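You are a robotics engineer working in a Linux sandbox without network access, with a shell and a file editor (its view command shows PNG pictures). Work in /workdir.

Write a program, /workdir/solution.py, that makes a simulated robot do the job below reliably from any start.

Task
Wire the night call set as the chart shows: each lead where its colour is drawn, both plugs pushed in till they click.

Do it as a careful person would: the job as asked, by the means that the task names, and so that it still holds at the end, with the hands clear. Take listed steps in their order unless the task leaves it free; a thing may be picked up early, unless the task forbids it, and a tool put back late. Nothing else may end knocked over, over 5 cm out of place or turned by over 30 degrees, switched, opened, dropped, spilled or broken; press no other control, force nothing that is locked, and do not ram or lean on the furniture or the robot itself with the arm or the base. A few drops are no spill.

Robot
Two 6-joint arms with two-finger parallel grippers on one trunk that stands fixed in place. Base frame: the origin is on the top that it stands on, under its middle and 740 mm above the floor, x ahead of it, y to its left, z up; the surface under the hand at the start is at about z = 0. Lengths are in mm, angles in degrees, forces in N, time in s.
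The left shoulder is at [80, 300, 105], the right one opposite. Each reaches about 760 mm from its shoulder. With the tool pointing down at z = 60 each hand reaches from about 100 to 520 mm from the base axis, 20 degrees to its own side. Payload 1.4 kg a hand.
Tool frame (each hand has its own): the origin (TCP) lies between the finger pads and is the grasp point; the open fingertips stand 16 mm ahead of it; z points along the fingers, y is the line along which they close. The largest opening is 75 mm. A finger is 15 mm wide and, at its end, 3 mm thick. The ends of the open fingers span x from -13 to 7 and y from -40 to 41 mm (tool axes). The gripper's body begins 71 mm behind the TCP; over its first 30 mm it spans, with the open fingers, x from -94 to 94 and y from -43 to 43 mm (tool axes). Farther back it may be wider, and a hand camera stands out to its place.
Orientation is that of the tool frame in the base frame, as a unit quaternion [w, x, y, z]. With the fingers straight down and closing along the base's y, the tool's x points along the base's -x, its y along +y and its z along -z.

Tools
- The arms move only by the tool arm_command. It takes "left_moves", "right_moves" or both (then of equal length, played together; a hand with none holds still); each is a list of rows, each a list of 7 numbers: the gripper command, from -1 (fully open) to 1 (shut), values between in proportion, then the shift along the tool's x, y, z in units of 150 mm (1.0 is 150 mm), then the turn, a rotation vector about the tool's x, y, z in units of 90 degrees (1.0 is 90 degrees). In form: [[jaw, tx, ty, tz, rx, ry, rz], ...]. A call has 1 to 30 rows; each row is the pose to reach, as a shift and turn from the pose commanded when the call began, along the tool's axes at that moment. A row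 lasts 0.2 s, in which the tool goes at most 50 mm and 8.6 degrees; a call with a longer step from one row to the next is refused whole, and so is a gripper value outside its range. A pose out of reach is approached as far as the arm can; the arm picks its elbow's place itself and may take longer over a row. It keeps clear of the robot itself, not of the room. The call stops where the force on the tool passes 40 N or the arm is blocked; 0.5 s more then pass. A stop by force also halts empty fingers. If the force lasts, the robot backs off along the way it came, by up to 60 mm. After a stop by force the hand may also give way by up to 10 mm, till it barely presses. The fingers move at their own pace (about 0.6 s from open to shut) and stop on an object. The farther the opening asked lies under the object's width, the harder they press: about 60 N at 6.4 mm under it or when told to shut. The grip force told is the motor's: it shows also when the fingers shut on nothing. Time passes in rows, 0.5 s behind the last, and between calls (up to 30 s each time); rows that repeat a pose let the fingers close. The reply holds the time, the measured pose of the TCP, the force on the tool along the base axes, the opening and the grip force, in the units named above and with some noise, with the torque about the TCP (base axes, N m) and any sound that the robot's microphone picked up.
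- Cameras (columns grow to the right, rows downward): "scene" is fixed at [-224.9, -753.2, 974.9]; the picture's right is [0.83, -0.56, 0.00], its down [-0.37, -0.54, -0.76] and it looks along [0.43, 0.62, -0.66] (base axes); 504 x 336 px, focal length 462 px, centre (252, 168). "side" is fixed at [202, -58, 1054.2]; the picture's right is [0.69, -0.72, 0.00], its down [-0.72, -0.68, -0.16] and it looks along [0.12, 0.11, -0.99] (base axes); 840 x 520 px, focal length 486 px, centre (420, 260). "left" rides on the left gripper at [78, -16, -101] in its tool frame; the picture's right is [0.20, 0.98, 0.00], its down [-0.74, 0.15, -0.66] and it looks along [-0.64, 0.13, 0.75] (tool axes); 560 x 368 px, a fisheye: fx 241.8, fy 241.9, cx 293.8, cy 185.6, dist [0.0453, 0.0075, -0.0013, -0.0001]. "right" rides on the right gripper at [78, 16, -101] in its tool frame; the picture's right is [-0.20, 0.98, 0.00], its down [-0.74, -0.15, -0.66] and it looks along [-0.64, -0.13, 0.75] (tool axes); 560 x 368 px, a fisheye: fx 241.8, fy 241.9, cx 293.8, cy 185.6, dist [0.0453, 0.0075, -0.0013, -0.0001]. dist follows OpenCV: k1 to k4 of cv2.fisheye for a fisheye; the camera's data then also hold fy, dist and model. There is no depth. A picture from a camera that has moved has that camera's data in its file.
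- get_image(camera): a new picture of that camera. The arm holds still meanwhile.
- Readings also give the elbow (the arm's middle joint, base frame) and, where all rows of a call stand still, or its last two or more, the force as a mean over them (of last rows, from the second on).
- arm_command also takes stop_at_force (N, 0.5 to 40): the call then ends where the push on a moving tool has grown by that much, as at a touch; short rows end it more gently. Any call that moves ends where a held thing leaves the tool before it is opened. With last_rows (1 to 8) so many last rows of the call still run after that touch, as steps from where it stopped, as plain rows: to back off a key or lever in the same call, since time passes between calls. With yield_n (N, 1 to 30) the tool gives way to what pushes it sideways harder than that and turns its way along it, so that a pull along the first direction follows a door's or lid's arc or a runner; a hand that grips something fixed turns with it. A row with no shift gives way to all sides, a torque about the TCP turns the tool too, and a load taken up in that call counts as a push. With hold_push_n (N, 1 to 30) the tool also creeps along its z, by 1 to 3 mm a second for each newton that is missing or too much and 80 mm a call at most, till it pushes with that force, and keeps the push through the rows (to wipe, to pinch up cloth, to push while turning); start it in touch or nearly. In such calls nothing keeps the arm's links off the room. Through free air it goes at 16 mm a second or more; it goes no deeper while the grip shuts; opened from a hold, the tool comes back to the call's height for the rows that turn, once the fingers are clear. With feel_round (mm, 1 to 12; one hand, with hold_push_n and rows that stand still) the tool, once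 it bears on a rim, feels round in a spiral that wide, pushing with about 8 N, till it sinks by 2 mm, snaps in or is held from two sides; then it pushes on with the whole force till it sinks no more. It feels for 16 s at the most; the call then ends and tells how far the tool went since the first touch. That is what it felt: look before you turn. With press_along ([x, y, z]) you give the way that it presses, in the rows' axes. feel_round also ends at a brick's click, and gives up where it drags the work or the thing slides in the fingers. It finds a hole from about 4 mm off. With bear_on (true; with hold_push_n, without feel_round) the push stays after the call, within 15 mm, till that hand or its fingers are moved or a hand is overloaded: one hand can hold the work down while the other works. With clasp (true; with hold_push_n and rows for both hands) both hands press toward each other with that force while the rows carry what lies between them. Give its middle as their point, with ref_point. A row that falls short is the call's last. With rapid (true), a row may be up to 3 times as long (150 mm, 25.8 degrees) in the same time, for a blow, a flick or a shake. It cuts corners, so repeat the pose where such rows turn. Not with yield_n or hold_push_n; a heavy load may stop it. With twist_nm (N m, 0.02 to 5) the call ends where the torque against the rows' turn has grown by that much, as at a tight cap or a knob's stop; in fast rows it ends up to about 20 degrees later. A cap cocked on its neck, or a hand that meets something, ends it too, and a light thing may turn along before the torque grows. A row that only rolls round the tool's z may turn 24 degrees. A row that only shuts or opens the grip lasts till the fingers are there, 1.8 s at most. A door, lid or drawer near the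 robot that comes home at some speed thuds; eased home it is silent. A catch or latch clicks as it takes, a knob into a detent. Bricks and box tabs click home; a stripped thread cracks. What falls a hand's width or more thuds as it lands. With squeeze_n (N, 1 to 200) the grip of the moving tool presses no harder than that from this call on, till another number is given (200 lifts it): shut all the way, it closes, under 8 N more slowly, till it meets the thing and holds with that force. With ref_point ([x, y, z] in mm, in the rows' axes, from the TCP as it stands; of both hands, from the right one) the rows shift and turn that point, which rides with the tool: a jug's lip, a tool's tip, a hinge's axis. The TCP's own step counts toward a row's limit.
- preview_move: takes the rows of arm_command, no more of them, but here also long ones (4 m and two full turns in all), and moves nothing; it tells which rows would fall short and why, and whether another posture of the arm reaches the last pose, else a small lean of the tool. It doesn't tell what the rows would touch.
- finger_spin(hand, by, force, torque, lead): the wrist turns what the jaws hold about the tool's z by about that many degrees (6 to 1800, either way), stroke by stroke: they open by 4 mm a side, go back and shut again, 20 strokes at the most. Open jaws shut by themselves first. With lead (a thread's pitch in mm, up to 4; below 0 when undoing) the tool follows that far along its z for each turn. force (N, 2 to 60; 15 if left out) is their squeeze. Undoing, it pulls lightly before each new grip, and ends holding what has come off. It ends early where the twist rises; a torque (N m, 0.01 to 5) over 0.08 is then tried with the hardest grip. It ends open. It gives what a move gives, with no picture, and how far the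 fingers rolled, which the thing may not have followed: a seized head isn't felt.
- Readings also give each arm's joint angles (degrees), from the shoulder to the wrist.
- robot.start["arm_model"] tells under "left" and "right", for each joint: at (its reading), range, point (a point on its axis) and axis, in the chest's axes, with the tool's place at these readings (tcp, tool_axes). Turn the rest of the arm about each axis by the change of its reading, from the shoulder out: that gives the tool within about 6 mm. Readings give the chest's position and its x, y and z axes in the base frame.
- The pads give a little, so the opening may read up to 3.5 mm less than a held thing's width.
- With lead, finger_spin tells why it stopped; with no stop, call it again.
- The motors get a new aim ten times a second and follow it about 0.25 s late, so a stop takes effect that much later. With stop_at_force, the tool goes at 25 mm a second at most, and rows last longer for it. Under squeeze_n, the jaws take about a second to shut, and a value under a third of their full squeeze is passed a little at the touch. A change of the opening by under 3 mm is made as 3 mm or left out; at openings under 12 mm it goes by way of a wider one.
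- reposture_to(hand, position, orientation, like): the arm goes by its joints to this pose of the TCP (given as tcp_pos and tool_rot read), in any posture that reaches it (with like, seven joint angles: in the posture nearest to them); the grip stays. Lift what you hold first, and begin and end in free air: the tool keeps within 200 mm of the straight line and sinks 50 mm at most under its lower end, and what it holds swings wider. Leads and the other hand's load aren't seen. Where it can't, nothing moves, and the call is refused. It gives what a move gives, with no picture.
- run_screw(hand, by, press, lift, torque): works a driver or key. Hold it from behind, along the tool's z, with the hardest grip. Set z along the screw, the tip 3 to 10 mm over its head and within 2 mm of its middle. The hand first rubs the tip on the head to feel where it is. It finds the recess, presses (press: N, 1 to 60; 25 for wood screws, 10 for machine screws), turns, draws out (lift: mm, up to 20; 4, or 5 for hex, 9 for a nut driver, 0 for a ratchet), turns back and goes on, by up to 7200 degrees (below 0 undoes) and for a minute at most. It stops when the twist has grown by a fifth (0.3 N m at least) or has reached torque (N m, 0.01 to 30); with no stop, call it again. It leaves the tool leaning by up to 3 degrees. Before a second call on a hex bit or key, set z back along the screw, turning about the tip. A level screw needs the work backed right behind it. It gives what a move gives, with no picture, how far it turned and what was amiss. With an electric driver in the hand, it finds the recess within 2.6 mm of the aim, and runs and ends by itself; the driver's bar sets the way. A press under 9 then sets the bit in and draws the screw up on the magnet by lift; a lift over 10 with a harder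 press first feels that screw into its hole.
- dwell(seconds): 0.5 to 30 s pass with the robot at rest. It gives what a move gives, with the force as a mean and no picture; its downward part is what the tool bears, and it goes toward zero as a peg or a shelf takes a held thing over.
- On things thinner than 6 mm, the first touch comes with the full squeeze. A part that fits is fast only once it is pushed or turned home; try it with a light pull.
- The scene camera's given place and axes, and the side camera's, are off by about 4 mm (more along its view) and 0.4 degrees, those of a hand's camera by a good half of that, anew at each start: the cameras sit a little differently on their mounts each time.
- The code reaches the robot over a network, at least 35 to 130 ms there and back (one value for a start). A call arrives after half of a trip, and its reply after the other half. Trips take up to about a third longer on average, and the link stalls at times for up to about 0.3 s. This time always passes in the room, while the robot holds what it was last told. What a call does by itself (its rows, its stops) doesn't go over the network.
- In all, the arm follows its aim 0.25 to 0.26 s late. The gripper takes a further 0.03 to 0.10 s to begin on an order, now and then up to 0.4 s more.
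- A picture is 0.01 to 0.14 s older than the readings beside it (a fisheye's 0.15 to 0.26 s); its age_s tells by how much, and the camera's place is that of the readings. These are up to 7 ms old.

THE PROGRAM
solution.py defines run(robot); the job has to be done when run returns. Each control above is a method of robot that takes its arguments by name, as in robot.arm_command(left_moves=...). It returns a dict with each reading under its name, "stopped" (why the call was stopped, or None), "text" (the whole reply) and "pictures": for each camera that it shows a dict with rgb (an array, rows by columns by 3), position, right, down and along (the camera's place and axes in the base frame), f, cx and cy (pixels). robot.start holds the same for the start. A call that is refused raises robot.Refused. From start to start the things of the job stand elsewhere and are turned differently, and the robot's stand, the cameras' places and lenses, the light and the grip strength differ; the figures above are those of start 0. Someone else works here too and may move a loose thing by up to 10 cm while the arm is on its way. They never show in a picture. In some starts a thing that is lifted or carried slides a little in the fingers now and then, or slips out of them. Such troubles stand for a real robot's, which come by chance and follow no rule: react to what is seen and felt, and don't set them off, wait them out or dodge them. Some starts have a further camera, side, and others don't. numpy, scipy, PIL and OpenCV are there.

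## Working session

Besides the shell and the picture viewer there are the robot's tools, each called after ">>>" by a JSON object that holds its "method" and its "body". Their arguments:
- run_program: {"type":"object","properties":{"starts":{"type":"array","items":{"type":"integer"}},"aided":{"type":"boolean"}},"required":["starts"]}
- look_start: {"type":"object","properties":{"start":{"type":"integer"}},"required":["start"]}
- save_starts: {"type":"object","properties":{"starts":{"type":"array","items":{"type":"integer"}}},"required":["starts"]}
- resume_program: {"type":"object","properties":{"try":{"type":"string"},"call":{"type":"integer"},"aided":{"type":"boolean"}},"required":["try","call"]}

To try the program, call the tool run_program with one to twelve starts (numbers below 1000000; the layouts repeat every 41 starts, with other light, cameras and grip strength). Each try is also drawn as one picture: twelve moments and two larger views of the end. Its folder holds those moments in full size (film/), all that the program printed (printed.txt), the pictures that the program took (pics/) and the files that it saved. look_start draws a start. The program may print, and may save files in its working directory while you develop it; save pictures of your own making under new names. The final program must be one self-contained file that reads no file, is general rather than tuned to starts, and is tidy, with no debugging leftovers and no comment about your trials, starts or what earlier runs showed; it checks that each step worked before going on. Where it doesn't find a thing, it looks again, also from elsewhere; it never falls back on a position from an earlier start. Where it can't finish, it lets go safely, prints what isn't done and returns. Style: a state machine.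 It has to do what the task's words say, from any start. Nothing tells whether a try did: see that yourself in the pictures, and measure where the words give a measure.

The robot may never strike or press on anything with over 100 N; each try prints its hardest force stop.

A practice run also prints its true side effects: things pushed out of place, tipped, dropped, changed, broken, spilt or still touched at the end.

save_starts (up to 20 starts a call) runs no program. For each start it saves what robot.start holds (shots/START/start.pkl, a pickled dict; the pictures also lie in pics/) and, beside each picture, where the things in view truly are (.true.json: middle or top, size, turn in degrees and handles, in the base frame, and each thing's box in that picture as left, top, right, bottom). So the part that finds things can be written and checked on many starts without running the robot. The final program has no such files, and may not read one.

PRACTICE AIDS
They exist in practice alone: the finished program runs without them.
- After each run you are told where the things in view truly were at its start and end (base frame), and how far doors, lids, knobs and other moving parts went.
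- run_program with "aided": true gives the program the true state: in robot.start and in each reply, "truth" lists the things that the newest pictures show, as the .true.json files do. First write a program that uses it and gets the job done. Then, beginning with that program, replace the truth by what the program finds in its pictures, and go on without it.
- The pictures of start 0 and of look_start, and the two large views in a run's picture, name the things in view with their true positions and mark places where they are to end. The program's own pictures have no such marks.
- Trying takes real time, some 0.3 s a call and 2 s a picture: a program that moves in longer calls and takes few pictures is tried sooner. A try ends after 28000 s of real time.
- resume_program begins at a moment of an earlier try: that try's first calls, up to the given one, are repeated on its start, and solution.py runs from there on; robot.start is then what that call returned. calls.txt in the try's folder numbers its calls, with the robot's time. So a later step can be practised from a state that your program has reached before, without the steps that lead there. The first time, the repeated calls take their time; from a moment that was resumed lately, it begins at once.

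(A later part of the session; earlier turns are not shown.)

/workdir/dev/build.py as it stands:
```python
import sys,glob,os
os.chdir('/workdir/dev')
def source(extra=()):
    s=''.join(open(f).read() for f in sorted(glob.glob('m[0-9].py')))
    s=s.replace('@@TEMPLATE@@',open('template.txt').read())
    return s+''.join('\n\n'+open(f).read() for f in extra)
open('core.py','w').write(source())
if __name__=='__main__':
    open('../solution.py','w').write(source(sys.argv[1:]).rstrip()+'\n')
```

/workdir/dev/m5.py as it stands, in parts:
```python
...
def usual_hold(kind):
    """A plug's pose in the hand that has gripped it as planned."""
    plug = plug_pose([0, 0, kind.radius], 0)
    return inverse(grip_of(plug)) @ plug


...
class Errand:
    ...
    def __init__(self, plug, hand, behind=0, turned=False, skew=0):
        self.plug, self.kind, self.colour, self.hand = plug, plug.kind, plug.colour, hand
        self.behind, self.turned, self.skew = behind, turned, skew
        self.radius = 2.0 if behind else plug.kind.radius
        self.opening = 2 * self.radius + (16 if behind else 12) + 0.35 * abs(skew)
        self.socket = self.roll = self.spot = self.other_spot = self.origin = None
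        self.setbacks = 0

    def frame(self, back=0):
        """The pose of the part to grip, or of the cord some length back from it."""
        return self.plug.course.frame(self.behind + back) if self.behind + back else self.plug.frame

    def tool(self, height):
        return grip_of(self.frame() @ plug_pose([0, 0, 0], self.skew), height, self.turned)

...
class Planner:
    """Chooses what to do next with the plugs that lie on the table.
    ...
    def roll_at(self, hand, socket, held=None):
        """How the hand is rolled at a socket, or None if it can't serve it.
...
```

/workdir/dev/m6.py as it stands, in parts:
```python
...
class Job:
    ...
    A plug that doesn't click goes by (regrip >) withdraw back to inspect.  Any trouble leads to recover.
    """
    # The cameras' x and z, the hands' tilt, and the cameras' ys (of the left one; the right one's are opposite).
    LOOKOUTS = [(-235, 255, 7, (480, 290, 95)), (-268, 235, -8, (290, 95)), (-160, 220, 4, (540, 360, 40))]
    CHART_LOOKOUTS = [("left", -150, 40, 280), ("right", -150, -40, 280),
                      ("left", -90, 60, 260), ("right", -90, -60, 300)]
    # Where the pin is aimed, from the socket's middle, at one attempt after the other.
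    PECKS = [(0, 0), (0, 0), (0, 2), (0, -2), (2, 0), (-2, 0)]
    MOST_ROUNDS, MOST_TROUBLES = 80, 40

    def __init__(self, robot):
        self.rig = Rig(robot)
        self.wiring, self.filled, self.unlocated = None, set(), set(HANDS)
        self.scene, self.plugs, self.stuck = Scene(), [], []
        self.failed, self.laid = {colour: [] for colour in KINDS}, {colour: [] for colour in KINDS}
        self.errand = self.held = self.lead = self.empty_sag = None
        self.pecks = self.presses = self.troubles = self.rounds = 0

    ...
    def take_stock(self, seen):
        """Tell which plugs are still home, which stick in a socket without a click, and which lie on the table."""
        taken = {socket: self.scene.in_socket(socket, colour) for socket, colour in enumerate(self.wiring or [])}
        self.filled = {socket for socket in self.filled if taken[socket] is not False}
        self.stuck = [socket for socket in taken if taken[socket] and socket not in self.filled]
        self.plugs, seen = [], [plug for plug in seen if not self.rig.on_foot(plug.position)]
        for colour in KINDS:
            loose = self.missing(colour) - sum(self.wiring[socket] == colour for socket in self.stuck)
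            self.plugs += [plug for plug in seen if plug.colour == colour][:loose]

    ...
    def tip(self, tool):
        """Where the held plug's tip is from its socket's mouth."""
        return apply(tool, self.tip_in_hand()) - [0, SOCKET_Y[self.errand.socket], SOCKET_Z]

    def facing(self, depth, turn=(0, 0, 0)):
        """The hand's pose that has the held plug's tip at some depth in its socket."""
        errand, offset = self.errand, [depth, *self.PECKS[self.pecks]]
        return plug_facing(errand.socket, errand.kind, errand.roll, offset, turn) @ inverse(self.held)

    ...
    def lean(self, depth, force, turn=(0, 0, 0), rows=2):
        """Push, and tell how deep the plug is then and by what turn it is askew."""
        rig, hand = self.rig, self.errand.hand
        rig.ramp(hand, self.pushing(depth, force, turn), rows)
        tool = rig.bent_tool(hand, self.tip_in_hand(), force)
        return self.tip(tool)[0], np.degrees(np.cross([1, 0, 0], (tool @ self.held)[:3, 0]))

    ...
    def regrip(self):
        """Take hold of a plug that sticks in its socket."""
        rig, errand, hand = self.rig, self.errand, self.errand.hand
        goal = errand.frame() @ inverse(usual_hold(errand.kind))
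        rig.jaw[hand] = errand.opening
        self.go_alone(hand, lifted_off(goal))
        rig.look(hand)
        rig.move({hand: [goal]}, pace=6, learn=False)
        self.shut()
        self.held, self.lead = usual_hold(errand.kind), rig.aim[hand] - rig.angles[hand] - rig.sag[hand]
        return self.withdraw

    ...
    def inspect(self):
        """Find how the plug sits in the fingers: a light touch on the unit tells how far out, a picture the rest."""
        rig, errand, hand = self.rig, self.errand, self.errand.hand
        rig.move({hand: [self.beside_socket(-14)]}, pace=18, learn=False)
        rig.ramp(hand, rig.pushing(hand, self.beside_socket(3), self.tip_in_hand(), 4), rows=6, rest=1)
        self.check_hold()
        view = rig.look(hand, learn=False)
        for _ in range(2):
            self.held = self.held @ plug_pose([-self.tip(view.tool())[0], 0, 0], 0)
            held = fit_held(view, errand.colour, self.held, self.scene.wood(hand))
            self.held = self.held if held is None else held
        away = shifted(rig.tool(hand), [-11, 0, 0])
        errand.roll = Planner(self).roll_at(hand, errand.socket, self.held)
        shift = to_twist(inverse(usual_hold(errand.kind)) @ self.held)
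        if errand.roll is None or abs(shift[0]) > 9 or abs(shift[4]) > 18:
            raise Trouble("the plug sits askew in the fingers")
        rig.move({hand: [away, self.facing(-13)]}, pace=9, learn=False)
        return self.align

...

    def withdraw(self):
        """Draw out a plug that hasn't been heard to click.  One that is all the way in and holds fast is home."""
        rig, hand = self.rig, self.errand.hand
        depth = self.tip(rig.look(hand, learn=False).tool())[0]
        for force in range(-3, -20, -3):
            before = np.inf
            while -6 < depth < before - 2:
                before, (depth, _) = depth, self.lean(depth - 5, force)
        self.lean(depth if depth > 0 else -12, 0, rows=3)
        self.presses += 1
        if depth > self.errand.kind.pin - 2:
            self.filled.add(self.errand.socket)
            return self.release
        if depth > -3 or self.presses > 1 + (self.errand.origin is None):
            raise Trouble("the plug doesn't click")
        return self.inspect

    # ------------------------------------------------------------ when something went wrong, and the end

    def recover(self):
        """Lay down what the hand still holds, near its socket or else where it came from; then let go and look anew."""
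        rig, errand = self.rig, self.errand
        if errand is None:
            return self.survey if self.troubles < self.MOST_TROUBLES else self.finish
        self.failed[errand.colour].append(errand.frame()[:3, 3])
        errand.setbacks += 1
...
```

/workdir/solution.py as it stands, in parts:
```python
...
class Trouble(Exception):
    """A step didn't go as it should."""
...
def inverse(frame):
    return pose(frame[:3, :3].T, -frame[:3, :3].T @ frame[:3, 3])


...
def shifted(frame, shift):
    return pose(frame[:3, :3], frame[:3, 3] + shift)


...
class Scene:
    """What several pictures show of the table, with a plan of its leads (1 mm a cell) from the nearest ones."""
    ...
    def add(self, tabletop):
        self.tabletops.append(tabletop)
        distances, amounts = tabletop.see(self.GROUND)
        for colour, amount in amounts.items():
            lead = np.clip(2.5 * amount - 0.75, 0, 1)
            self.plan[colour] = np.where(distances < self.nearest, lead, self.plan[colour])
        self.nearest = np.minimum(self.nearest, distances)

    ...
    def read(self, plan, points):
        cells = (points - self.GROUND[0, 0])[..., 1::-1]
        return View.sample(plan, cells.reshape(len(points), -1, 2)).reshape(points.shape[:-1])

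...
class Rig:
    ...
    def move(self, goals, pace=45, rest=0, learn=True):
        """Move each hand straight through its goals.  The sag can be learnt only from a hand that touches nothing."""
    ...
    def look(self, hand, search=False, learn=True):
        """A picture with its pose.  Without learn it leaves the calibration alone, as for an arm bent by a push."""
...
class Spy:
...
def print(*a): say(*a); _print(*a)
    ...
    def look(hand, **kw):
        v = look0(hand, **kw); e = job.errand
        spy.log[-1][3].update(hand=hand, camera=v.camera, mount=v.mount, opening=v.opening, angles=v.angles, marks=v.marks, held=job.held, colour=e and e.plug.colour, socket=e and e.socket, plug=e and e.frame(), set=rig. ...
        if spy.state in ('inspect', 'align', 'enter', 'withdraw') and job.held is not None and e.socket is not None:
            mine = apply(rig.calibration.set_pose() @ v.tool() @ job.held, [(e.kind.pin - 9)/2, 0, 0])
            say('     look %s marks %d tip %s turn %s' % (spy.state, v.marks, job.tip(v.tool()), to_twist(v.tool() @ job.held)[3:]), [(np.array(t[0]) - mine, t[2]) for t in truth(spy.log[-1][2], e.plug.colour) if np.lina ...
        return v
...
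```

```bash
cd /workdir/dev; mkdir -p old/v34 && cp m?.py old/v34/; python3 - <<'E'
s=open('m6.py').read()
def sub(a,b):
    global s
    assert s.count(a)==1,a
    s=s.replace(a,b)
sub('''        self.scene, self.plugs, self.stuck = Scene(), [], []
''','''        self.scene, self.plugs, self.stuck, self.regripped = Scene(), [], [], []
''')
sub("MOST_ROUNDS, MOST_TROUBLES = 80, 40","MOST_ROUNDS, MOST_TROUBLES, MOST_REGRIPS = 80, 40, 4")
sub('''        self.stuck = [socket for socket in taken if taken[socket] and socket not in self.filled]
''','''        self.stuck = [socket for socket in taken if taken[socket] and socket not in self.filled
                      and self.regripped.count(socket) < self.MOST_REGRIPS]
''')
sub('''        goal = errand.frame() @ inverse(usual_hold(errand.kind))
''','''        self.regripped.append(errand.socket)
        goal = errand.frame() @ inverse(usual_hold(errand.kind))
''')
sub('''        away = shifted(rig.tool(hand), [-11, 0, 0])
        errand.roll = Planner(self).roll_at(hand, errand.socket, self.held)
''','''        errand.inspected, errand.roll = True, Planner(self).roll_at(hand, errand.socket, self.held)
''')
sub("rig.move({hand: [away, self.facing(-13)]}","rig.move({hand: [shifted(rig.tool(hand), [-11, 0, 0]), self.facing(-13)]}")
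old=s[s.index('    def withdraw(self'):s.index('    # ------------------------------------------------------------ when something')]
sub(old,'''    def withdraw(self):
        """Draw out a plug that wasn't heard to click.  One that holds fast is home, unless it is known to stick out."""
        rig, errand = self.rig, self.errand
        depth = self.tip(rig.look(errand.hand, learn=False).tool())[0]
        for force in range(-3, -20, -3):
            before = np.inf
            while -6 < depth < before - 2:
                before, (depth, _) = depth, self.lean(depth - 5, force)
        self.lean(depth if depth > 0 else -12, 0, rows=3)
        self.presses += errand.inspected
        if depth > (errand.kind.pin - 2 if errand.inspected else 0):
            self.filled.add(errand.socket)
            return self.release
        if depth > -3 or self.presses > 1:
            raise Trouble("the plug doesn't click")
        return self.inspect

''')
open('m6.py','w').write(s)
s=open('m5.py').read()
sub("        self.setbacks = 0\n","        self.setbacks, self.inspected = 0, False\n")
open('m5.py','w').write(s)
E
python3 build.py; awk 'length>120 {print FILENAME": "FNR}' ../solution.py; wc -l ../solution.py
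python3 - <<'E'
import ast,re,collections
src=open('/workdir/solution.py').read(); t=ast.parse(src)
words=collections.Counter(re.findall(r'[A-Za-z_]\w*',src))
names=set()
for n in ast.walk(t):
    if isinstance(n,(ast.FunctionDef,ast.ClassDef)): names.add(n.name)
    if isinstance(n,ast.Name) and isinstance(n.ctx,ast.Store): names.add(n.id)
    if isinstance(n,ast.Attribute) and isinstance(n.ctx,ast.Store): names.add(n.attr)
    if isinstance(n,ast.alias): names.add(n.asname or n.name)
print([n for n in names if words[n]<2])
print(re.findall(r'.*(?:open\(|truth|pickle|print\().*',src))
exec(compile(src,'s','exec'),{})
E
rm -f /workdir/runs/033_*/log.pkl; sed -n 1,32p ../solution.py | cut -c1-130
```

```text
1914 ../solution.py
[]
['                print("trouble in %s: %s" % (state.__name__, trouble))', '                print("the %s hand isn\'t parked: %s" % (hand, trouble))', '        print("Not wired: " + ", ".join(undone) if undone else "All five leads are wired as the chart shows.")']
"""Wire the night call set: five leads, ten plugs, as the chart shows."""
import base64
import contextlib
import copy
import functools
import itertools
import zlib

import cv2
import numpy as np
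from scipy.optimize import least_squares
from scipy.spatial.transform import Rotation

# Lengths are in mm, angles in degrees.  Poses are 4 x 4 matrices.  Unless a name says otherwise they are given in
# the set's frame: its origin is on the table under the middle of the row of sockets, x points into the sockets,
# y along the row to the left and z up.

HANDS = ("left", "right")
SOCKET_Y = np.array([315, 210, 118.5, 74.5, 30.5, -13.5, -105, -189, -231, -315])
SOCKET_Z = 42.2

# What is printed on the fronts of the units (names, labels and socket rings): 1 mm a cell, ink from 0 to 7.
PRINT_SHAPE = (49, 721)
PRINT_CORNER = (360, 79.3)
PRINT = """
eNrtXYu2I6kKjYD6/3982Rusx3kkZmL19NxVzplKJWUUYYsImH487nKXu9zlLne5y13ucpe/t5T/SK/FC67x/0OyFDzAS9SJy6ha+EzG4zc6it629yVf
ytbFViM7L4dv/GmGlY2o42dfby6kLfsoh/7KSWzb+7KXwxcnCznNSxHlVQ4SiPbVzB+VfMw/FX4Bd6p892o8Q6LZlUrZsOVF8wMZ8kcdM0CRn6ugI/25
I7Fag8Jaq7ejfq8m/rn5Ey9SrOERuzNDTfPK+njg1dRqa62+HoR4P/g6+qkmymuyCLfepj/HA//UqRB2HnSBHr/mF64ozgZwwV/RBVlVNoaBR0pG+QDA
gyBZ1cAEfBE8eRADVxSyAMThWkz5mZXDQ8irgG0gjHykyCjTklJ7TVxUNAhAalN2GJ/XbfpYM6P4+FjxyPHhX6tdAylVZ7AgGIj4WMRS0BhXAVNrC7gJ
JcIXiAcfSnRre6XvzOo+/ubQbBWy8W8Wp42QtabQvcW7E6+C4WCAeG/dx+Aj9z/xsduEhpbmZLAjzC1vULVyHqA9nxjF+KBE0wa+YijawD0r/nXvqV4E
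meCRMyuFo6QrJVMgQP/T1khQc1VkrYH1mIXgU4H85SLqXIoBIKXiCJBtGAOfnC+CRxaSkrxqfBFYmyJuAJoXTp5vgFbi3JttB0D35hOqdY16E0wQ557j
SqMBpaCJ1QJJa+KJ85cvwBkU9wA0NAguP85+JwaQImCtQUG6dADoaIWjygsq8oKpqFASHIFNCRK0gGNay+BR8AvtlWwGLz5YB3RMYj6EFhIKTK8CdEgC
```

```bash
python3 -c "
for s in (4100,31859,205007,506155,820014,13180,40982,2282): print(s, s%41)"; md5sum /workdir/solution.py; mkdir -p /workdir/dev/old/v35; cp /workdir/dev/m?.py /workdir/solution.py /workdir/dev/old/v35/
```

```text
4100 0
31859 2
205007 7
506155 10
820014 14
13180 19
40982 23
2282 27
252aeaed3a4a7ba21843548646e3250d  /workdir/solution.py
```

>>> {"method": "run_program", "body": {"starts": [4100,31859,205007,506155,820014,13180,40982,2282]}}

```text
start 4100: the program ran to its end; ended at 1270 s after 783 calls; force stops 0; side effects: none; picture: runs/034_start4100/film.png
truly, at the start (base frame, mm): black lead middle [285.0, -25.0, 2.0]; black plug middle [380.0, 11.0, 6.0], turned -68.0 degrees; black plug middle [406.0, -52.0, 6.0], turned -68.0 degrees; blue lead middle [197.0, -76.0, 3.0]; blue plug middle [325.0, -81.0, 8.0], turned -108.0 degrees; blue plug middle [304.0, -146.0, 8.0], turned -108.0 degrees; red lead middle [243.0, 119.0, 3.0]; red plug middle [348.0, 191.0, 8.0], turned -71.0 degrees; red plug middle [370.0, 126.0, 8.0], turned -71.0 degrees; green lead middle [196.0, 273.0, 2.0]; green plug middle [303.0, 326.0, 6.0], turned -80.0 degrees; green plug middle [315.0, 259.0, 6.0], turned -80.0 degrees; yellow lead middle [287.0, -212.0, 2.0]; yellow plug middle [401.0, -171.0, 6.0], turned -87.0 degrees; yellow plug middle [404.0, -239.0, 6.0], turned -87.0 degrees
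truly, at the end (base frame, mm): black lead middle [389.0, 170.0, 35.0]; black plug middle [460.0, 314.0, 42.0], turned -88.0 degrees; black plug middle [460.0, 74.0, 42.0], turned -91.0 degrees; blue lead middle [349.0, 160.0, 24.0]; blue plug middle [470.0, 210.0, 42.0], turned -90.0 degrees; blue plug middle [469.0, 118.0, 42.0], turned -90.0 degrees; red lead middle [357.0, -69.0, 34.0]; red plug middle [470.0, -14.0, 42.0], turned -90.0 degrees; red plug middle [470.0, -105.0, 42.0], turned -90.0 degrees; green lead middle [360.0, -85.0, 42.0]; green plug middle [462.0, 30.0, 42.0], turned -89.0 degrees; green plug middle [462.0, -189.0, 42.0], turned -90.0 degrees; yellow lead middle [350.0, -272.0, 23.0]; yellow plug middle [462.0, -231.0, 42.0], turned -90.0 degrees; yellow plug middle [462.0, -315.0, 42.0], turned -90.0 degrees
trouble in lay_down: the left hand is held back
trouble in lay_down: the left hand is held back
trouble in lay_down: the left hand is held back
trouble in lay_down: the left hand is held back
All five leads are wired as the chart shows.

start 31859: the program ran to its end; ended at 1112 s after 684 calls; force stops 0; side effects: none; picture: runs/034_start31859/film.png
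truly, at the start (base frame, mm): black lead middle [278.0, 65.0, 2.0]; black plug middle [392.0, 94.0, 6.0], turned -92.0 degrees; black plug middle [389.0, 26.0, 6.0], turned -92.0 degrees; blue lead middle [275.0, -165.0, 4.0]; blue plug middle [364.0, -73.0, 8.0], turned -59.0 degrees; blue plug middle [397.0, -133.0, 8.0], turned -60.0 degrees; red lead middle [231.0, 202.0, 3.0]; red plug middle [353.0, 241.0, 8.0], turned -88.0 degrees; red plug middle [355.0, 172.0, 8.0], turned -88.0 degrees; green lead middle [250.0, 417.0, 2.0]; green plug middle [368.0, 399.0, 6.0], turned -115.0 degrees; green plug middle [339.0, 338.0, 6.0], turned -115.0 degrees; yellow lead middle [184.0, -243.0, 2.0]; yellow plug middle [289.0, -183.0, 6.0], turned -78.0 degrees; yellow plug middle [304.0, -250.0, 6.0], turned -77.0 degrees
truly, at the end (base frame, mm): black lead middle [365.0, 243.0, 28.0]; black plug middle [459.0, 365.0, 43.0], turned -88.0 degrees; black plug middle [460.0, 125.0, 42.0], turned -91.0 degrees; blue lead middle [350.0, 211.0, 21.0]; blue plug middle [470.0, 260.0, 42.0], turned -90.0 degrees; blue plug middle [470.0, 168.0, 42.0], turned -90.0 degrees; red lead middle [350.0, -5.0, 20.0]; red plug middle [470.0, 36.0, 42.0], turned -90.0 degrees; red plug middle [470.0, -55.0, 42.0], turned -90.0 degrees; green lead middle [361.0, -31.0, 25.0]; green plug middle [462.0, 80.0, 42.0], turned -90.0 degrees; green plug middle [462.0, -139.0, 42.0], turned -90.0 degrees; yellow lead middle [349.0, -221.0, 24.0]; yellow plug middle [462.0, -181.0, 42.0], turned -90.0 degrees; yellow plug middle [462.0, -265.0, 42.0], turned -90.0 degrees
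All five leads are wired as the chart shows.

start 205007: the program ran to its end; ended at 1125 s after 659 calls; force stops 0; side effects: none; picture: runs/034_start205007/film.png
truly, at the start (base frame, mm): black lead middle [267.0, 34.0, 5.0]; black plug middle [378.0, 43.0, 6.0], turned -101.0 degrees; black plug middle [376.0, -22.0, 6.0], turned -103.0 degrees; blue lead middle [256.0, -69.0, 3.0]; blue plug middle [382.0, -90.0, 8.0], turned -115.0 degrees; blue plug middle [353.0, -152.0, 8.0], turned -115.0 degrees; red lead middle [225.0, 118.0, 3.0]; red plug middle [328.0, 200.0, 8.0], turned -67.0 degrees; red plug middle [345.0, 137.0, 8.0], turned -62.0 degrees; green lead middle [194.0, 264.0, 2.0]; green plug middle [283.0, 344.0, 6.0], turned -64.0 degrees; green plug middle [313.0, 283.0, 6.0], turned -64.0 degrees; yellow lead middle [279.0, -307.0, 2.0]; yellow plug middle [386.0, -253.0, 6.0], turned -80.0 degrees; yellow plug middle [398.0, -320.0, 6.0], turned -80.0 degrees
truly, at the end (base frame, mm): black lead middle [365.0, 243.0, 28.0]; black plug middle [460.0, 365.0, 43.0], turned -87.0 degrees; black plug middle [460.0, 125.0, 42.0], turned -91.0 degrees; blue lead middle [350.0, 212.0, 21.0]; blue plug middle [470.0, 260.0, 42.0], turned -90.0 degrees; blue plug middle [470.0, 168.0, 42.0], turned -90.0 degrees; red lead middle [350.0, -8.0, 19.0]; red plug middle [470.0, 36.0, 42.0], turned -90.0 degrees; red plug middle [470.0, -55.0, 42.0], turned -90.0 degrees; green lead middle [361.0, -31.0, 25.0]; green plug middle [462.0, 80.0, 42.0], turned -90.0 degrees; green plug middle [462.0, -139.0, 42.0], turned -90.0 degrees; yellow lead middle [350.0, -215.0, 26.0]; yellow plug middle [462.0, -181.0, 42.0],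 turned -90.0 degrees; yellow plug middle [462.0, -265.0, 42.0], turned -91.0 degrees
All five leads are wired as the chart shows.

start 506155: the program ran to its end; ended at 1165 s after 734 calls; force stops 0; side effects: none; picture: runs/034_start506155/film.png
truly, at the start (base frame, mm): black lead middle [244.0, 4.0, 2.0]; black plug middle [347.0, 60.0, 6.0], turned -78.0 degrees; black plug middle [361.0, -6.0, 6.0], turned -78.0 degrees; blue lead middle [133.0, -53.0, 4.0]; blue plug middle [264.0, -16.0, 8.0], turned -85.0 degrees; blue plug middle [248.0, -91.0, 8.0], turned -89.0 degrees; red lead middle [205.0, 158.0, 3.0]; red plug middle [328.0, 195.0, 8.0], turned -89.0 degrees; red plug middle [329.0, 127.0, 8.0], turned -89.0 degrees; green lead middle [207.0, 283.0, 2.0]; green plug middle [323.0, 312.0, 6.0], turned -92.0 degrees; green plug middle [320.0, 244.0, 6.0], turned -93.0 degrees; yellow lead middle [235.0, -135.0, 2.0]; yellow plug middle [350.0, -96.0, 6.0], turned -91.0 degrees; yellow plug middle [349.0, -164.0, 6.0], turned -91.0 degrees
truly, at the end (base frame, mm): black lead middle [315.0, 241.0, 26.0]; black plug middle [410.0, 365.0, 42.0], turned -89.0 degrees; black plug middle [410.0, 124.0, 42.0], turned -91.0 degrees; blue lead middle [300.0, 209.0, 21.0]; blue plug middle [420.0, 260.0, 42.0], turned -90.0 degrees; blue plug middle [420.0, 168.0, 42.0], turned -90.0 degrees; red lead middle [301.0, -11.0, 19.0]; red plug middle [420.0, 36.0, 42.0], turned -90.0 degrees; red plug middle [420.0, -55.0, 42.0], turned -90.0 degrees; green lead middle [311.0, -31.0, 25.0]; green plug middle [412.0, 80.0, 42.0], turned -90.0 degrees; green plug middle [412.0, -139.0, 42.0], turned -90.0 degrees; yellow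 lead middle [299.0, -221.0, 25.0]; yellow plug middle [412.0, -181.0, 42.0], turned -90.0 degrees; yellow plug middle [412.0, -265.0, 42.0], turned -91.0 degrees
trouble in inspect: the plug sits askew in the fingers
All five leads are wired as the chart shows.

start 820014: the program ran to its end; ended at 950 s after 612 calls; force stops 0; side effects: none; picture: runs/034_start820014/film.png
truly, at the start (base frame, mm): black lead middle [265.0, 108.0, 2.0]; black plug middle [382.0, 104.0, 6.0], turned -109.0 degrees; black plug middle [360.0, 39.0, 6.0], turned -109.0 degrees; blue lead middle [156.0, -23.0, 3.0]; blue plug middle [272.0, 32.0, 8.0], turned -80.0 degrees; blue plug middle [283.0, -35.0, 8.0], turned -80.0 degrees; red lead middle [209.0, 208.0, 3.0]; red plug middle [322.0, 267.0, 8.0], turned -78.0 degrees; red plug middle [336.0, 201.0, 8.0], turned -78.0 degrees; green lead middle [220.0, 319.0, 2.0]; green plug middle [315.0, 391.0, 6.0], turned -70.0 degrees; green plug middle [339.0, 327.0, 6.0], turned -70.0 degrees; yellow lead middle [152.0, -151.0, 2.0]; yellow plug middle [271.0, -138.0, 6.0], turned -101.0 degrees; yellow plug middle [259.0, -205.0, 6.0], turned -101.0 degrees
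truly, at the end (base frame, mm): black lead middle [365.0, 291.0, 26.0]; black plug middle [460.0, 414.0, 42.0], turned -89.0 degrees; black plug middle [460.0, 175.0, 42.0], turned -91.0 degrees; blue lead middle [350.0, 262.0, 21.0]; blue plug middle [470.0, 310.0, 42.0], turned -90.0 degrees; blue plug middle [470.0, 218.0, 42.0], turned -90.0 degrees; red lead middle [350.0, 37.0, 21.0]; red plug middle [470.0, 86.0, 42.0], turned -90.0 degrees; red plug middle [470.0, -5.0, 42.0], turned -90.0 degrees; green lead middle [360.0, 22.0, 28.0]; green plug middle [462.0, 130.0, 42.0], turned -90.0 degrees; green plug middle [462.0, -89.0, 42.0], turned -90.0 degrees; yellow lead middle [349.0, -171.0, 25.0]; yellow plug middle [462.0, -131.0, 42.0], turned -91.0 degrees; yellow plug middle [462.0, -215.0, 42.0], turned -90.0 degrees
All five leads are wired as the chart shows.

start 13180: the program did not end by itself; ended at 401 s after 234 calls; force stops 0; side effects: call black lead a is still touched; picture: runs/034_start13180/film.png
truly, at the start (base frame, mm): black lead middle [319.0, 92.0, 2.0]; black plug middle [434.0, 120.0, 6.0], turned -93.0 degrees; black plug middle [430.0, 52.0, 6.0], turned -93.0 degrees; blue lead middle [166.0, -13.0, 3.0]; blue plug middle [281.0, 42.0, 8.0], turned -80.0 degrees; blue plug middle [293.0, -25.0, 8.0], turned -80.0 degrees; red lead middle [223.0, 178.0, 3.0]; red plug middle [342.0, 226.0, 8.0], turned -83.0 degrees; red plug middle [349.0, 158.0, 8.0], turned -83.0 degrees; green lead middle [304.0, 417.0, 2.0]; green plug middle [424.0, 416.0, 6.0], turned -107.0 degrees; green plug middle [405.0, 351.0, 6.0], turned -107.0 degrees; yellow lead middle [300.0, -141.0, 2.0]; yellow plug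 middle [411.0, -96.0, 6.0], turned -84.0 degrees; yellow plug middle [418.0, -164.0, 6.0], turned -85.0 degrees
truly, at the end (base frame, mm): black lead middle [318.0, 277.0, 11.0]; black plug middle [447.0, 365.0, 41.0], turned -90.0 degrees; black plug middle [364.0, 124.0, 6.0], turned -141.0 degrees; blue lead middle [350.0, 210.0, 25.0]; blue plug middle [470.0, 260.0, 42.0], turned -89.0 degrees; blue plug middle [470.0, 168.0, 42.0], turned -90.0 degrees; red lead middle [234.0, 526.0, 3.0]; red plug middle [354.0, 595.0, 8.0], turned -73.0 degrees; red plug middle [345.0, 538.0, 8.0], turned -60.0 degrees; green lead middle [266.0, 413.0, 3.0]; green plug middle [358.0, 479.0, 6.0], turned -70.0 degrees; green plug middle [391.0, 419.0, 6.0], turned -77.0 degrees; yellow lead middle [300.0, -141.0, 2.0]; yellow plug middle [411.0, -96.0, 6.0], turned -84.0 degrees; yellow plug middle [418.0, -164.0, 6.0], turned -85.0 degrees

start 40982: the program ran to its end; ended at 1002 s after 624 calls; force stops 1, the hardest at 40 N; side effects: none; picture: runs/034_start40982/film.png
truly, at the start (base frame, mm): black lead middle [241.0, 0.0, 2.0]; black plug middle [349.0, 47.0, 6.0], turned -83.0 degrees; black plug middle [357.0, -20.0, 6.0], turned -83.0 degrees; blue lead middle [233.0, -96.0, 3.0]; blue plug middle [358.0, -68.0, 8.0], turned -93.0 degrees; blue plug middle [354.0, -136.0, 8.0], turned -93.0 degrees; red lead middle [263.0, 119.0, 3.0]; red plug middle [347.0, 216.0, 8.0], turned -56.0 degrees; red plug middle [385.0, 159.0, 8.0], turned -56.0 degrees; green lead middle [197.0, 301.0, 2.0]; green plug middle [313.0, 331.0, 6.0], turned -92.0 degrees; green plug middle [311.0, 263.0, 6.0], turned -92.0 degrees; yellow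 lead middle [249.0, -231.0, 2.0]; yellow plug middle [369.0, -224.0, 6.0], turned -103.0 degrees; yellow plug middle [353.0, -291.0, 6.0], turned -103.0 degrees
truly, at the end (base frame, mm): black lead middle [366.0, 241.0, 27.0]; black plug middle [460.0, 365.0, 42.0], turned -89.0 degrees; black plug middle [460.0, 124.0, 42.0], turned -91.0 degrees; blue lead middle [349.0, 209.0, 21.0]; blue plug middle [470.0, 260.0, 42.0], turned -90.0 degrees; blue plug middle [469.0, 168.0, 42.0], turned -90.0 degrees; red lead middle [350.0, -7.0, 19.0]; red plug middle [470.0, 36.0, 42.0], turned -90.0 degrees; red plug middle [469.0, -55.0, 42.0], turned -90.0 degrees; green lead middle [361.0, -31.0, 25.0]; green plug middle [462.0, 80.0, 42.0], turned -90.0 degrees; green plug middle [462.0, -139.0, 42.0], turned -90.0 degrees; yellow lead middle [349.0, -216.0, 26.0]; yellow plug middle [462.0, -181.0, 42.0], turned -90.0 degrees; yellow plug middle [462.0, -265.0, 42.0], turned -91.0 degrees
All five leads are wired as the chart shows.

start 2282: the program did not end by itself; ended at 243 s after 166 calls; force stops 0; side effects: call blue lead b is still touched; picture: runs/034_start2282/film.png
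truly, at the start (base frame, mm): black lead middle [262.0, 73.0, 2.0]; black plug middle [377.0, 98.0, 6.0], turned -95.0 degrees; black plug middle [372.0, 30.0, 6.0], turned -95.0 degrees; blue lead middle [238.0, -75.0, 3.0]; blue plug middle [354.0, -22.0, 8.0], turned -81.0 degrees; blue plug middle [365.0, -90.0, 8.0], turned -81.0 degrees; red lead middle [236.0, 225.0, 3.0]; red plug middle [337.0, 304.0, 8.0], turned -68.0 degrees; red plug middle [363.0, 241.0, 8.0], turned -68.0 degrees; green lead middle [239.0, 372.0, 2.0]; green plug middle [340.0, 437.0, 6.0], turned -74.0 degrees; green plug middle [359.0, 372.0, 6.0], turned -74.0 degrees; yellow lead middle [201.0, -216.0, 2.0]; yellow plug middle [282.0, -128.0, 6.0], turned -59.0 degrees; yellow plug middle [317.0, -186.0, 6.0], turned -59.0 degrees
truly, at the end (base frame, mm): black lead middle [262.0, 73.0, 2.0]; black plug middle [377.0, 98.0, 6.0], turned -95.0 degrees; black plug middle [372.0, 30.0, 6.0], turned -95.0 degrees; blue lead middle [287.0, 265.0, 23.0]; blue plug middle [420.0, 310.0, 42.0], turned -90.0 degrees; blue plug middle [391.0, 205.0, 43.0], turned -90.0 degrees; red lead middle [177.0, 539.0, 3.0]; red plug middle [308.0, 599.0, 8.0], turned -78.0 degrees; red plug middle [284.0, 525.0, 8.0], turned -66.0 degrees; green lead middle [191.0, 632.0, 2.0]; green plug middle [290.0, 714.0, 6.0], turned -65.0 degrees; yellow lead middle [201.0, -216.0, 2.0]; yellow plug middle [282.0, -128.0, 6.0], turned -59.0 degrees; yellow plug middle [317.0, -186.0, 6.0], turned -59.0 degrees
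```

View /workdir/runs/034_start2282/film.png

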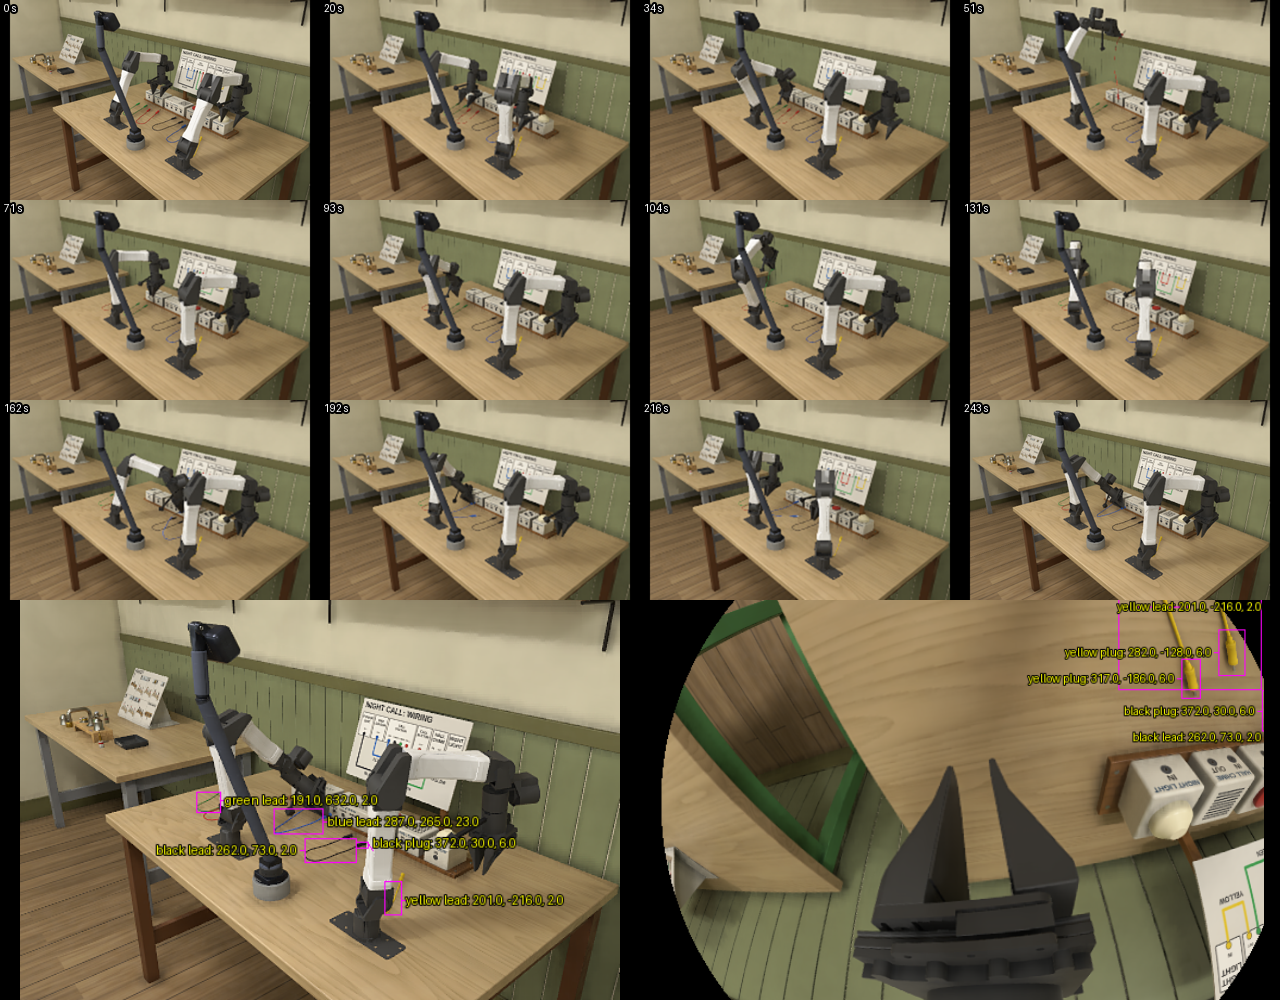

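View /workdir/runs/034_start4100/film.png

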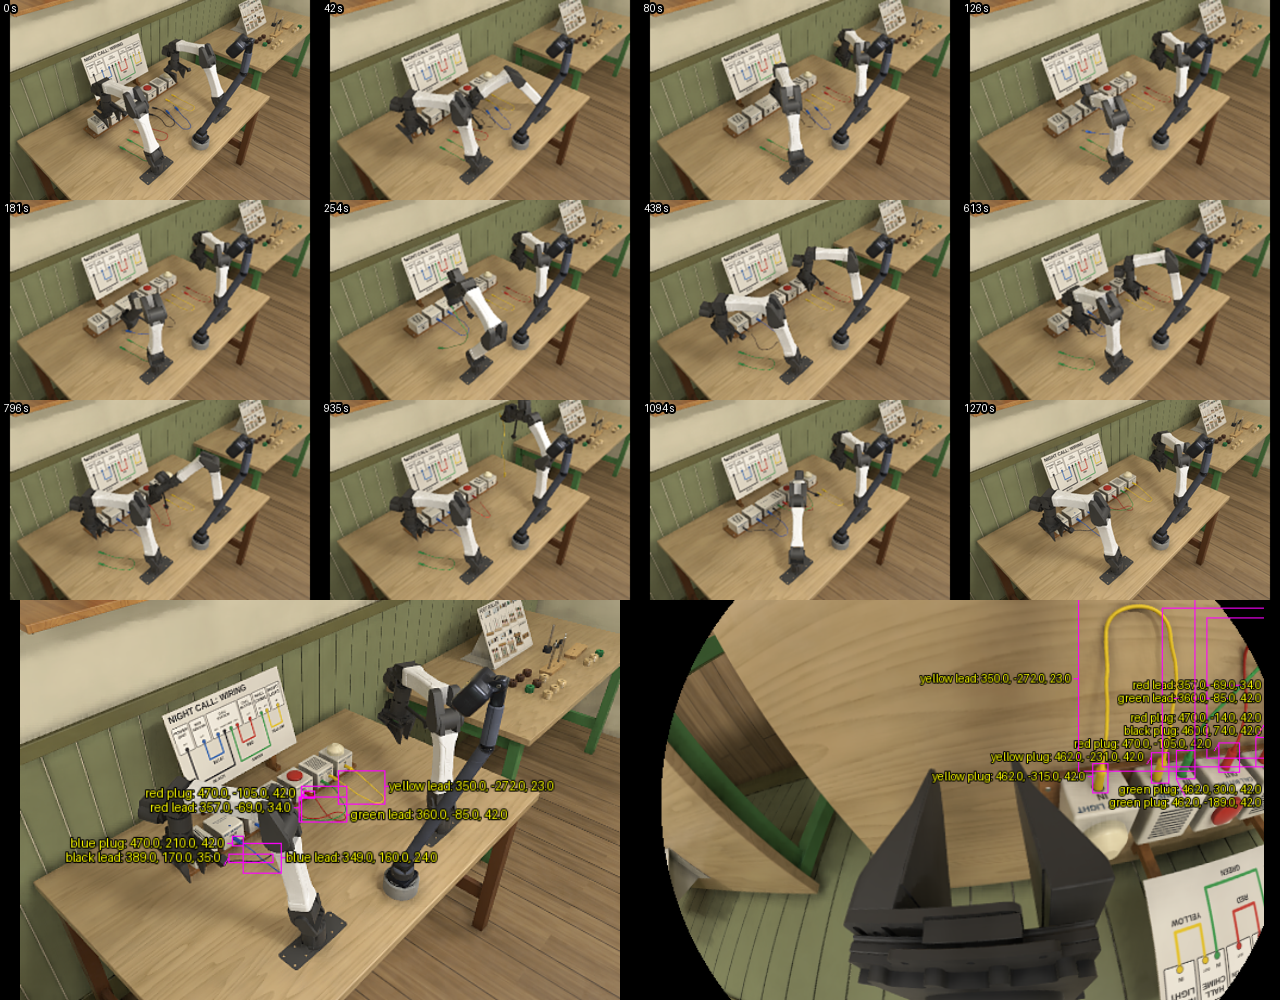

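```bash
cd /workdir/dev; cat replay.py; sed -n 275,295p m2.py; sed -n 1,135p m3.py; ls -la /workdir/runs/032*/log.pkl; cat view.py
```

```text
import sys,pickle,importlib.util,numpy as np,io,contextlib
run,limit=sys.argv[1],int(sys.argv[2]); log=pickle.load(open('../runs/%s/log.pkl'%run,'rb'))['log']
class Done(BaseException): pass
class Fake:
    class Refused(Exception): pass
    def __init__(s): s.start=log[0][2]; s.i=0; s.calls=[]; s.skips=0
    def __getattr__(s,name):
        if name.startswith('__'): raise AttributeError(name)
        def call(**kw):
            s.calls.append((name,kw))
            while True:
                s.i+=1
                if s.i>=min(len(log),limit): raise Done
                if log[s.i][0]==name and log[s.i][1].get('camera')==kw.get('camera'): return log[s.i][2]
                if name=='reposture_to': s.i-=1; raise s.Refused
                s.skips+=1
        return call
out=[]
for path in sys.argv[3:]:
    spec=importlib.util.spec_from_file_location('s',path); m=importlib.util.module_from_spec(spec); spec.loader.exec_module(m)
    r=Fake(); buf=io.StringIO()
    with contextlib.redirect_stdout(buf):
        try: m.run(r)
        except Done: pass
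    out.append(r.calls); print(path,len(r.calls),'calls, skips',r.skips,buf.getvalue().splitlines()[:8])
a,b=out; worst=0
assert [c[0] for c in a]==[c[0] for c in b]
for (n,k),(_,l) in zip(a,b):
    assert k.keys()==l.keys()
    for key in k:
        if not isinstance(k[key],str): worst=max(worst,np.abs(np.array(k[key])-np.array(l[key])).max())
print('largest difference',worst)
        if search:
            attempts = [(guess, (7, 4, 2), 10) for guess in self.fronts.guesses(view, self.camera(view))]
        else:
            attempts = [(None, (5, 2), 5), (None, (12, 5, 2), 6)]
        for guess, reaches, fewest in attempts:
            self.state = before.copy()
            if guess is not None:
                self.fit(view, *guess, 1.5)
            count, spread = self.track(view, reaches)
            if count > best[0] and count >= fewest:
                best = (count, self.state.copy(), spread)
            if best[0] >= 10 and not search:
                break
        view.marks, self.state, self.spread = best
        view.camera, view.mount = self.camera(view), self.mount(view.hand)


# ---------------------------------------------------------------------------------------------------- the plugs

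class Kind:
    """A lead's colour (as shares of the table's red, green and blue) and the shape of its plugs.

    A plug's frame has its origin in the middle of the grip and its x along the pin.
    """
    half = 15

    def __init__(self, tint, radius, pin):
        self.tint, self.radius, self.pin, self.tip = np.array(tint), radius, pin, self.half + pin
        self.grip = self.rings((-self.half, radius - 0.3), (self.half, radius - 0.3))
        self.boot = self.rings((-self.half - 9, 2.8), (-self.half, 3.6))

    @staticmethod
    def rings(*sections):
        angles = np.linspace(0, 2 * np.pi, 24, endpoint=False)
        return np.concatenate([np.c_[np.full(24, x), r * np.cos(angles), r * np.sin(angles)] for x, r in sections])


KINDS = {"black": Kind((0.24, 0.25, 0.30), 6.0, 9),
         "blue": Kind((0.29, 0.57, 1.42), 7.5, 30),
         "green": Kind((0.32, 0.82, 0.56), 6.2, 14),
         "red": Kind((1.09, 0.41, 0.46), 7.5, 30),
         "yellow": Kind((1.24, 1.26, 0.36), 6.2, 14)}
DIRECTIONS = np.stack([np.cos(np.arange(64) * np.pi / 32), np.sin(np.arange(64) * np.pi / 32)])


def others(colour):
    return [other for other in KINDS if other != colour]


def plug_pose(position, yaw, pitch=0.0):
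    return pose(Rotation.from_euler("ZY", [yaw, -pitch], degrees=True).as_matrix(), position)


def yaw_of(frame):
    return np.degrees(np.arctan2(frame[1, 0], frame[0, 0]))


def wood_colour(view):
    """The table's colour in this picture."""
    pixels = np.stack(np.indices(view.gray.shape)[::-1], axis=-1)[::4, ::4]
    spots = view.on_level(pixels, 0)
    near = np.linalg.norm(spots - view.camera[:3, 3], axis=-1) < 420
    table = near & (spots[..., 0] < -15) & (spots[..., 0] > -420) & (view.free[::4, ::4] > 0)
    return np.median(view.rgb[::4, ::4][table], axis=0)


def hue_shares(relative):
    """For each colour but black, how much of it is mixed with the wood's in each pixel."""
    shares, misfits = {}, {}
    for colour in others("black"):
        basis = np.stack([KINDS[colour].tint, np.ones(3)]).astype(np.float32)
        amounts = relative @ np.linalg.pinv(basis)
        total = np.maximum(amounts.sum(axis=2), 0.3)
        shares[colour] = np.clip(amounts[..., 0] / total, 0, 1)
        misfits[colour] = np.linalg.norm(relative - np.maximum(amounts, [0, -1]) @ basis, axis=2) / total
    least = np.min(list(misfits.values()), axis=0)
    return {colour: shares[colour] * ((misfit <= least) & (misfit < 0.25)) for colour, misfit in misfits.items()}


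def colour_shares(view, wood):
    """For each colour, how much of each pixel it covers, from 0 (bare wood) to 1.

    The shadow beside a plug is dark and takes on the plug's tint; it counts neither as black nor as yellow.
    """
    relative = cv2.GaussianBlur(view.rgb, (0, 0), 0.6) / wood.astype(np.float32)
    shares = hue_shares(relative)
    lit_yellow = cv2.dilate(relative[..., 0] * (shares["yellow"] > 0.5), np.ones((15, 15)))
    shares["yellow"] *= np.clip((relative[..., 0] / np.maximum(lit_yellow, 0.1) - 0.5) / 0.2, 0, 1)
    brightest = (relative * np.float32([1, 0.9, 0.65])).max(axis=2)
    around = cv2.blur(cv2.morphologyEx(relative[..., 0], cv2.MORPH_CLOSE, np.ones((31, 31), np.uint8)), (15, 15))
    around = np.clip(around, 0.6, 1.3)
    black = np.clip((0.75 * around - brightest) / (0.75 * around - 0.27), 0, 1)
    for colour in ("blue", "green", "red"):
        shares[colour] *= np.clip((brightest - 0.22) / 0.15, 0, 1)
        black *= np.clip(2 - 3 * shares[colour], 0, 1)
    plugs = cv2.erode((np.max(list(shares.values()), axis=0) > 0.7).astype(np.uint8), np.ones((5, 5)))
    shaded = cv2.dilate(plugs, cv2.getStructuringElement(cv2.MORPH_ELLIPSE, (23, 23))) > 0
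    return {**shares, "black": np.where(shaded, np.clip((black - 0.65) / 0.3, 0, 1), black)}


def outside(view, frame, pixels, *parts):
    """How far the pixels lie outside the outline of some convex parts of a plug."""
    outlines = [(view.pixels(apply(frame, part)) @ DIRECTIONS).max(axis=0) for part in parts]
    return np.min([(pixels @ DIRECTIONS - outline).max(axis=1) for outline in outlines], axis=0)


def coverage(view, kind, frame, pixels, softness):
    """How much of each pixel a plug covers."""
    return 1 / (1 + np.exp(np.clip(outside(view, frame, pixels, kind.grip, kind.boot) / softness, -30, 30)))


def pixels_around(view, kind, frame, usable, margin):
    """The usable pixels on and near a plug's outline, but for those where its cord leaves."""
    outline = view.pixels(apply(frame, np.r_[kind.grip, kind.boot]))
    low = np.maximum(outline.min(axis=0) - margin, 0).astype(int)
    high = np.maximum(outline.max(axis=0) + margin + 1, 0).astype(int)
    pixels = np.argwhere(usable[low[1]:high[1], low[0]:high[0]] > 0)[:, ::-1] + low
    cord = kind.rings((-kind.half - 11, 5), (-kind.half - 25, 9))
    near = outside(view, frame, pixels, kind.grip, kind.boot) < margin
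    return pixels[near & (outside(view, frame, pixels, cord) > 0)]


class Sighting:
    """A plug that lies on the table, as one picture shows it."""

    def __init__(self, colour, frame, fit=1.0, merit=1.0):
        self.colour, self.frame, self.fit, self.merit = colour, frame, fit, merit
        self.kind, self.position, self.yaw = KINDS[colour], frame[:3, 3], yaw_of(frame)
        self.course = None


def distinct(sightings):
    """The best sighting of each plug, the best of all first."""
    kept = []
    for sighting in sorted(sightings, key=lambda sighting: -sighting.merit):
        offsets = [apply(inverse(other.frame), sighting.position) for other in kept if other.colour == sighting.colour]
        if all(np.hypot(ahead / 30, beside / 11) > 1 for ahead, beside, _ in offsets):
            kept.append(sighting)
    return kept


def cores(thickness, spots, least=0.62):
    """The spots of each patch that is about as thick as a plug.  A patch too large for one plug is split as well."""
    count, labels = cv2.connectedComponents((thickness > least).astype(np.uint8))
    for patch in (labels == label for label in range(1, count)):
        if patch.sum() >= 4 and thickness[patch].max() < 2.3:
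            yield spots[patch]
            if np.linalg.norm(np.ptp(spots[patch], axis=0)) > 38 and least < 1:
                yield from cores(thickness * patch, spots, least + 0.15)


class Tabletop:
-rw-r--r-- 1 agent agent 156093553 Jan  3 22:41 /workdir/runs/032_start104/log.pkl
-rw-r--r-- 1 agent agent 155472026 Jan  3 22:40 /workdir/runs/032_start117/log.pkl
-rw-r--r-- 1 agent agent 161210994 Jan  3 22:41 /workdir/runs/032_start86/log.pkl
-rw-r--r-- 1 agent agent 164339276 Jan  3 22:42 /workdir/runs/032_start91/log.pkl
-rw-r--r-- 1 agent agent 163724997 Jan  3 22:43 /workdir/runs/032_start94/log.pkl
-rw-r--r-- 1 agent agent 154365328 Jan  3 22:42 /workdir/runs/032_start99/log.pkl
import pickle, cv2, numpy as np, sys
def load(run):
    return pickle.load(open(f'/workdir/runs/{run}/log.pkl','rb'))
def up(e):
    im=e[2]['rgb'][:,:,::-1]
    return np.ascontiguousarray(im[::-1,::-1] if e[1] in('left','right') else im)
def sheet(ims,cols,out='/tmp/a.png',f=1):
    h=max(i.shape[0] for i in ims); w=max(i.shape[1] for i in ims)
    rows=(len(ims)+cols-1)//cols
    S=np.zeros((rows*h,cols*w,3),np.uint8)
    for k,i in enumerate(ims):
        S[k//cols*h:k//cols*h+i.shape[0],k%cols*w:k%cols*w+i.shape[1]]=i
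    if f!=1: S=cv2.resize(S,None,fx=f,fy=f,interpolation=cv2.INTER_CUBIC if f>1 else cv2.INTER_AREA)
    cv2.imwrite(out,S)
```

```bash
cd /workdir/runs; grep -n -B3 -A2 reposture 034_start4100/calls.txt | tr '\n' ';' | cut -c1-2500; echo; grep -B3 -A2 reposture 034_start40982/calls.txt | tr '\n' ';'; echo; ls 034_start4100/film 034_start4100/pics | head -60 | tr '\n' ' '; ls 034_start4100/pics | wc -l
```

```text
1:1 2.6 s reposture_to;2:2 3.3 s reposture_to;3-3 5.7 s arm_command;4-4 5.8 s get_image;--;273-273 501.6 s arm_command;274-274 504.0 s arm_command;275-275 505.8 s arm_command;276:276 506.8 s reposture_to;277:277 507.7 s reposture_to;278-278 509.1 s arm_command;279-279 511.4 s arm_command;280-280 513.0 s arm_command;281-281 514.4 s arm_command;282:282 515.3 s reposture_to;283:283 516.2 s reposture_to;284:284 517.1 s reposture_to;285:285 518.0 s reposture_to;286-286 519.0 s arm_command;287:287 519.9 s reposture_to;288:288 520.9 s reposture_to;289-289 522.4 s arm_command;290-290 524.0 s arm_command;291-291 525.3 s arm_command;292:292 526.3 s reposture_to;293:293 527.2 s reposture_to;294:294 528.1 s reposture_to;295:295 529.1 s reposture_to;296-296 530.0 s arm_command;297:297 530.9 s reposture_to;298:298 531.9 s reposture_to;299-299 533.5 s arm_command;300-300 534.8 s arm_command;301:301 535.8 s reposture_to;302:302 536.7 s reposture_to;303:303 537.7 s reposture_to;304:304 538.7 s reposture_to;305-305 540.0 s arm_command;306-306 541.6 s arm_command;

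1 2.2 s reposture_to;2 3.0 s reposture_to;3 5.2 s arm_command;4 5.2 s get_image;--;186 279.0 s arm_command;187 280.2 s arm_command;188 282.4 s arm_command;189 283.4 s reposture_to;190 284.5 s reposture_to;191 285.9 s arm_command;192 287.5 s arm_command;
034_start4100/film: 00_0s.png 01_42s.png 02_80s.png 03_126s.png 04_181s.png 05_254s.png 06_438s.png 07_613s.png 08_796s.png 09_935s.png 10_1094s.png 11_1270s.png  034_start4100/pics: 000_left.json 000_left.png 000_right.json 000_right.png 000_scene.json 000_scene.png 000_side.json 000_side.png 005_left.json 005_left.png 006_right.json 006_right.png 008_left.json 008_left.png 009_right.json 009_right.png 012_left.json 012_left.png 013_right.json 013_right.png 016_left.json 016_left.png 017_right.json 017_right.png 019_left.json 019_left.png 020_right.json 020_right.png 023_left.json 023_left.png 026_right.json 026_right.png 030_right.json 030_right.png 033_right.json 033_right.png 057_left.json 057_left.png 058_right.json 058_right.png 060_left.json 060_left.png 061_right.json 061_right.png 064_left.json 546
```

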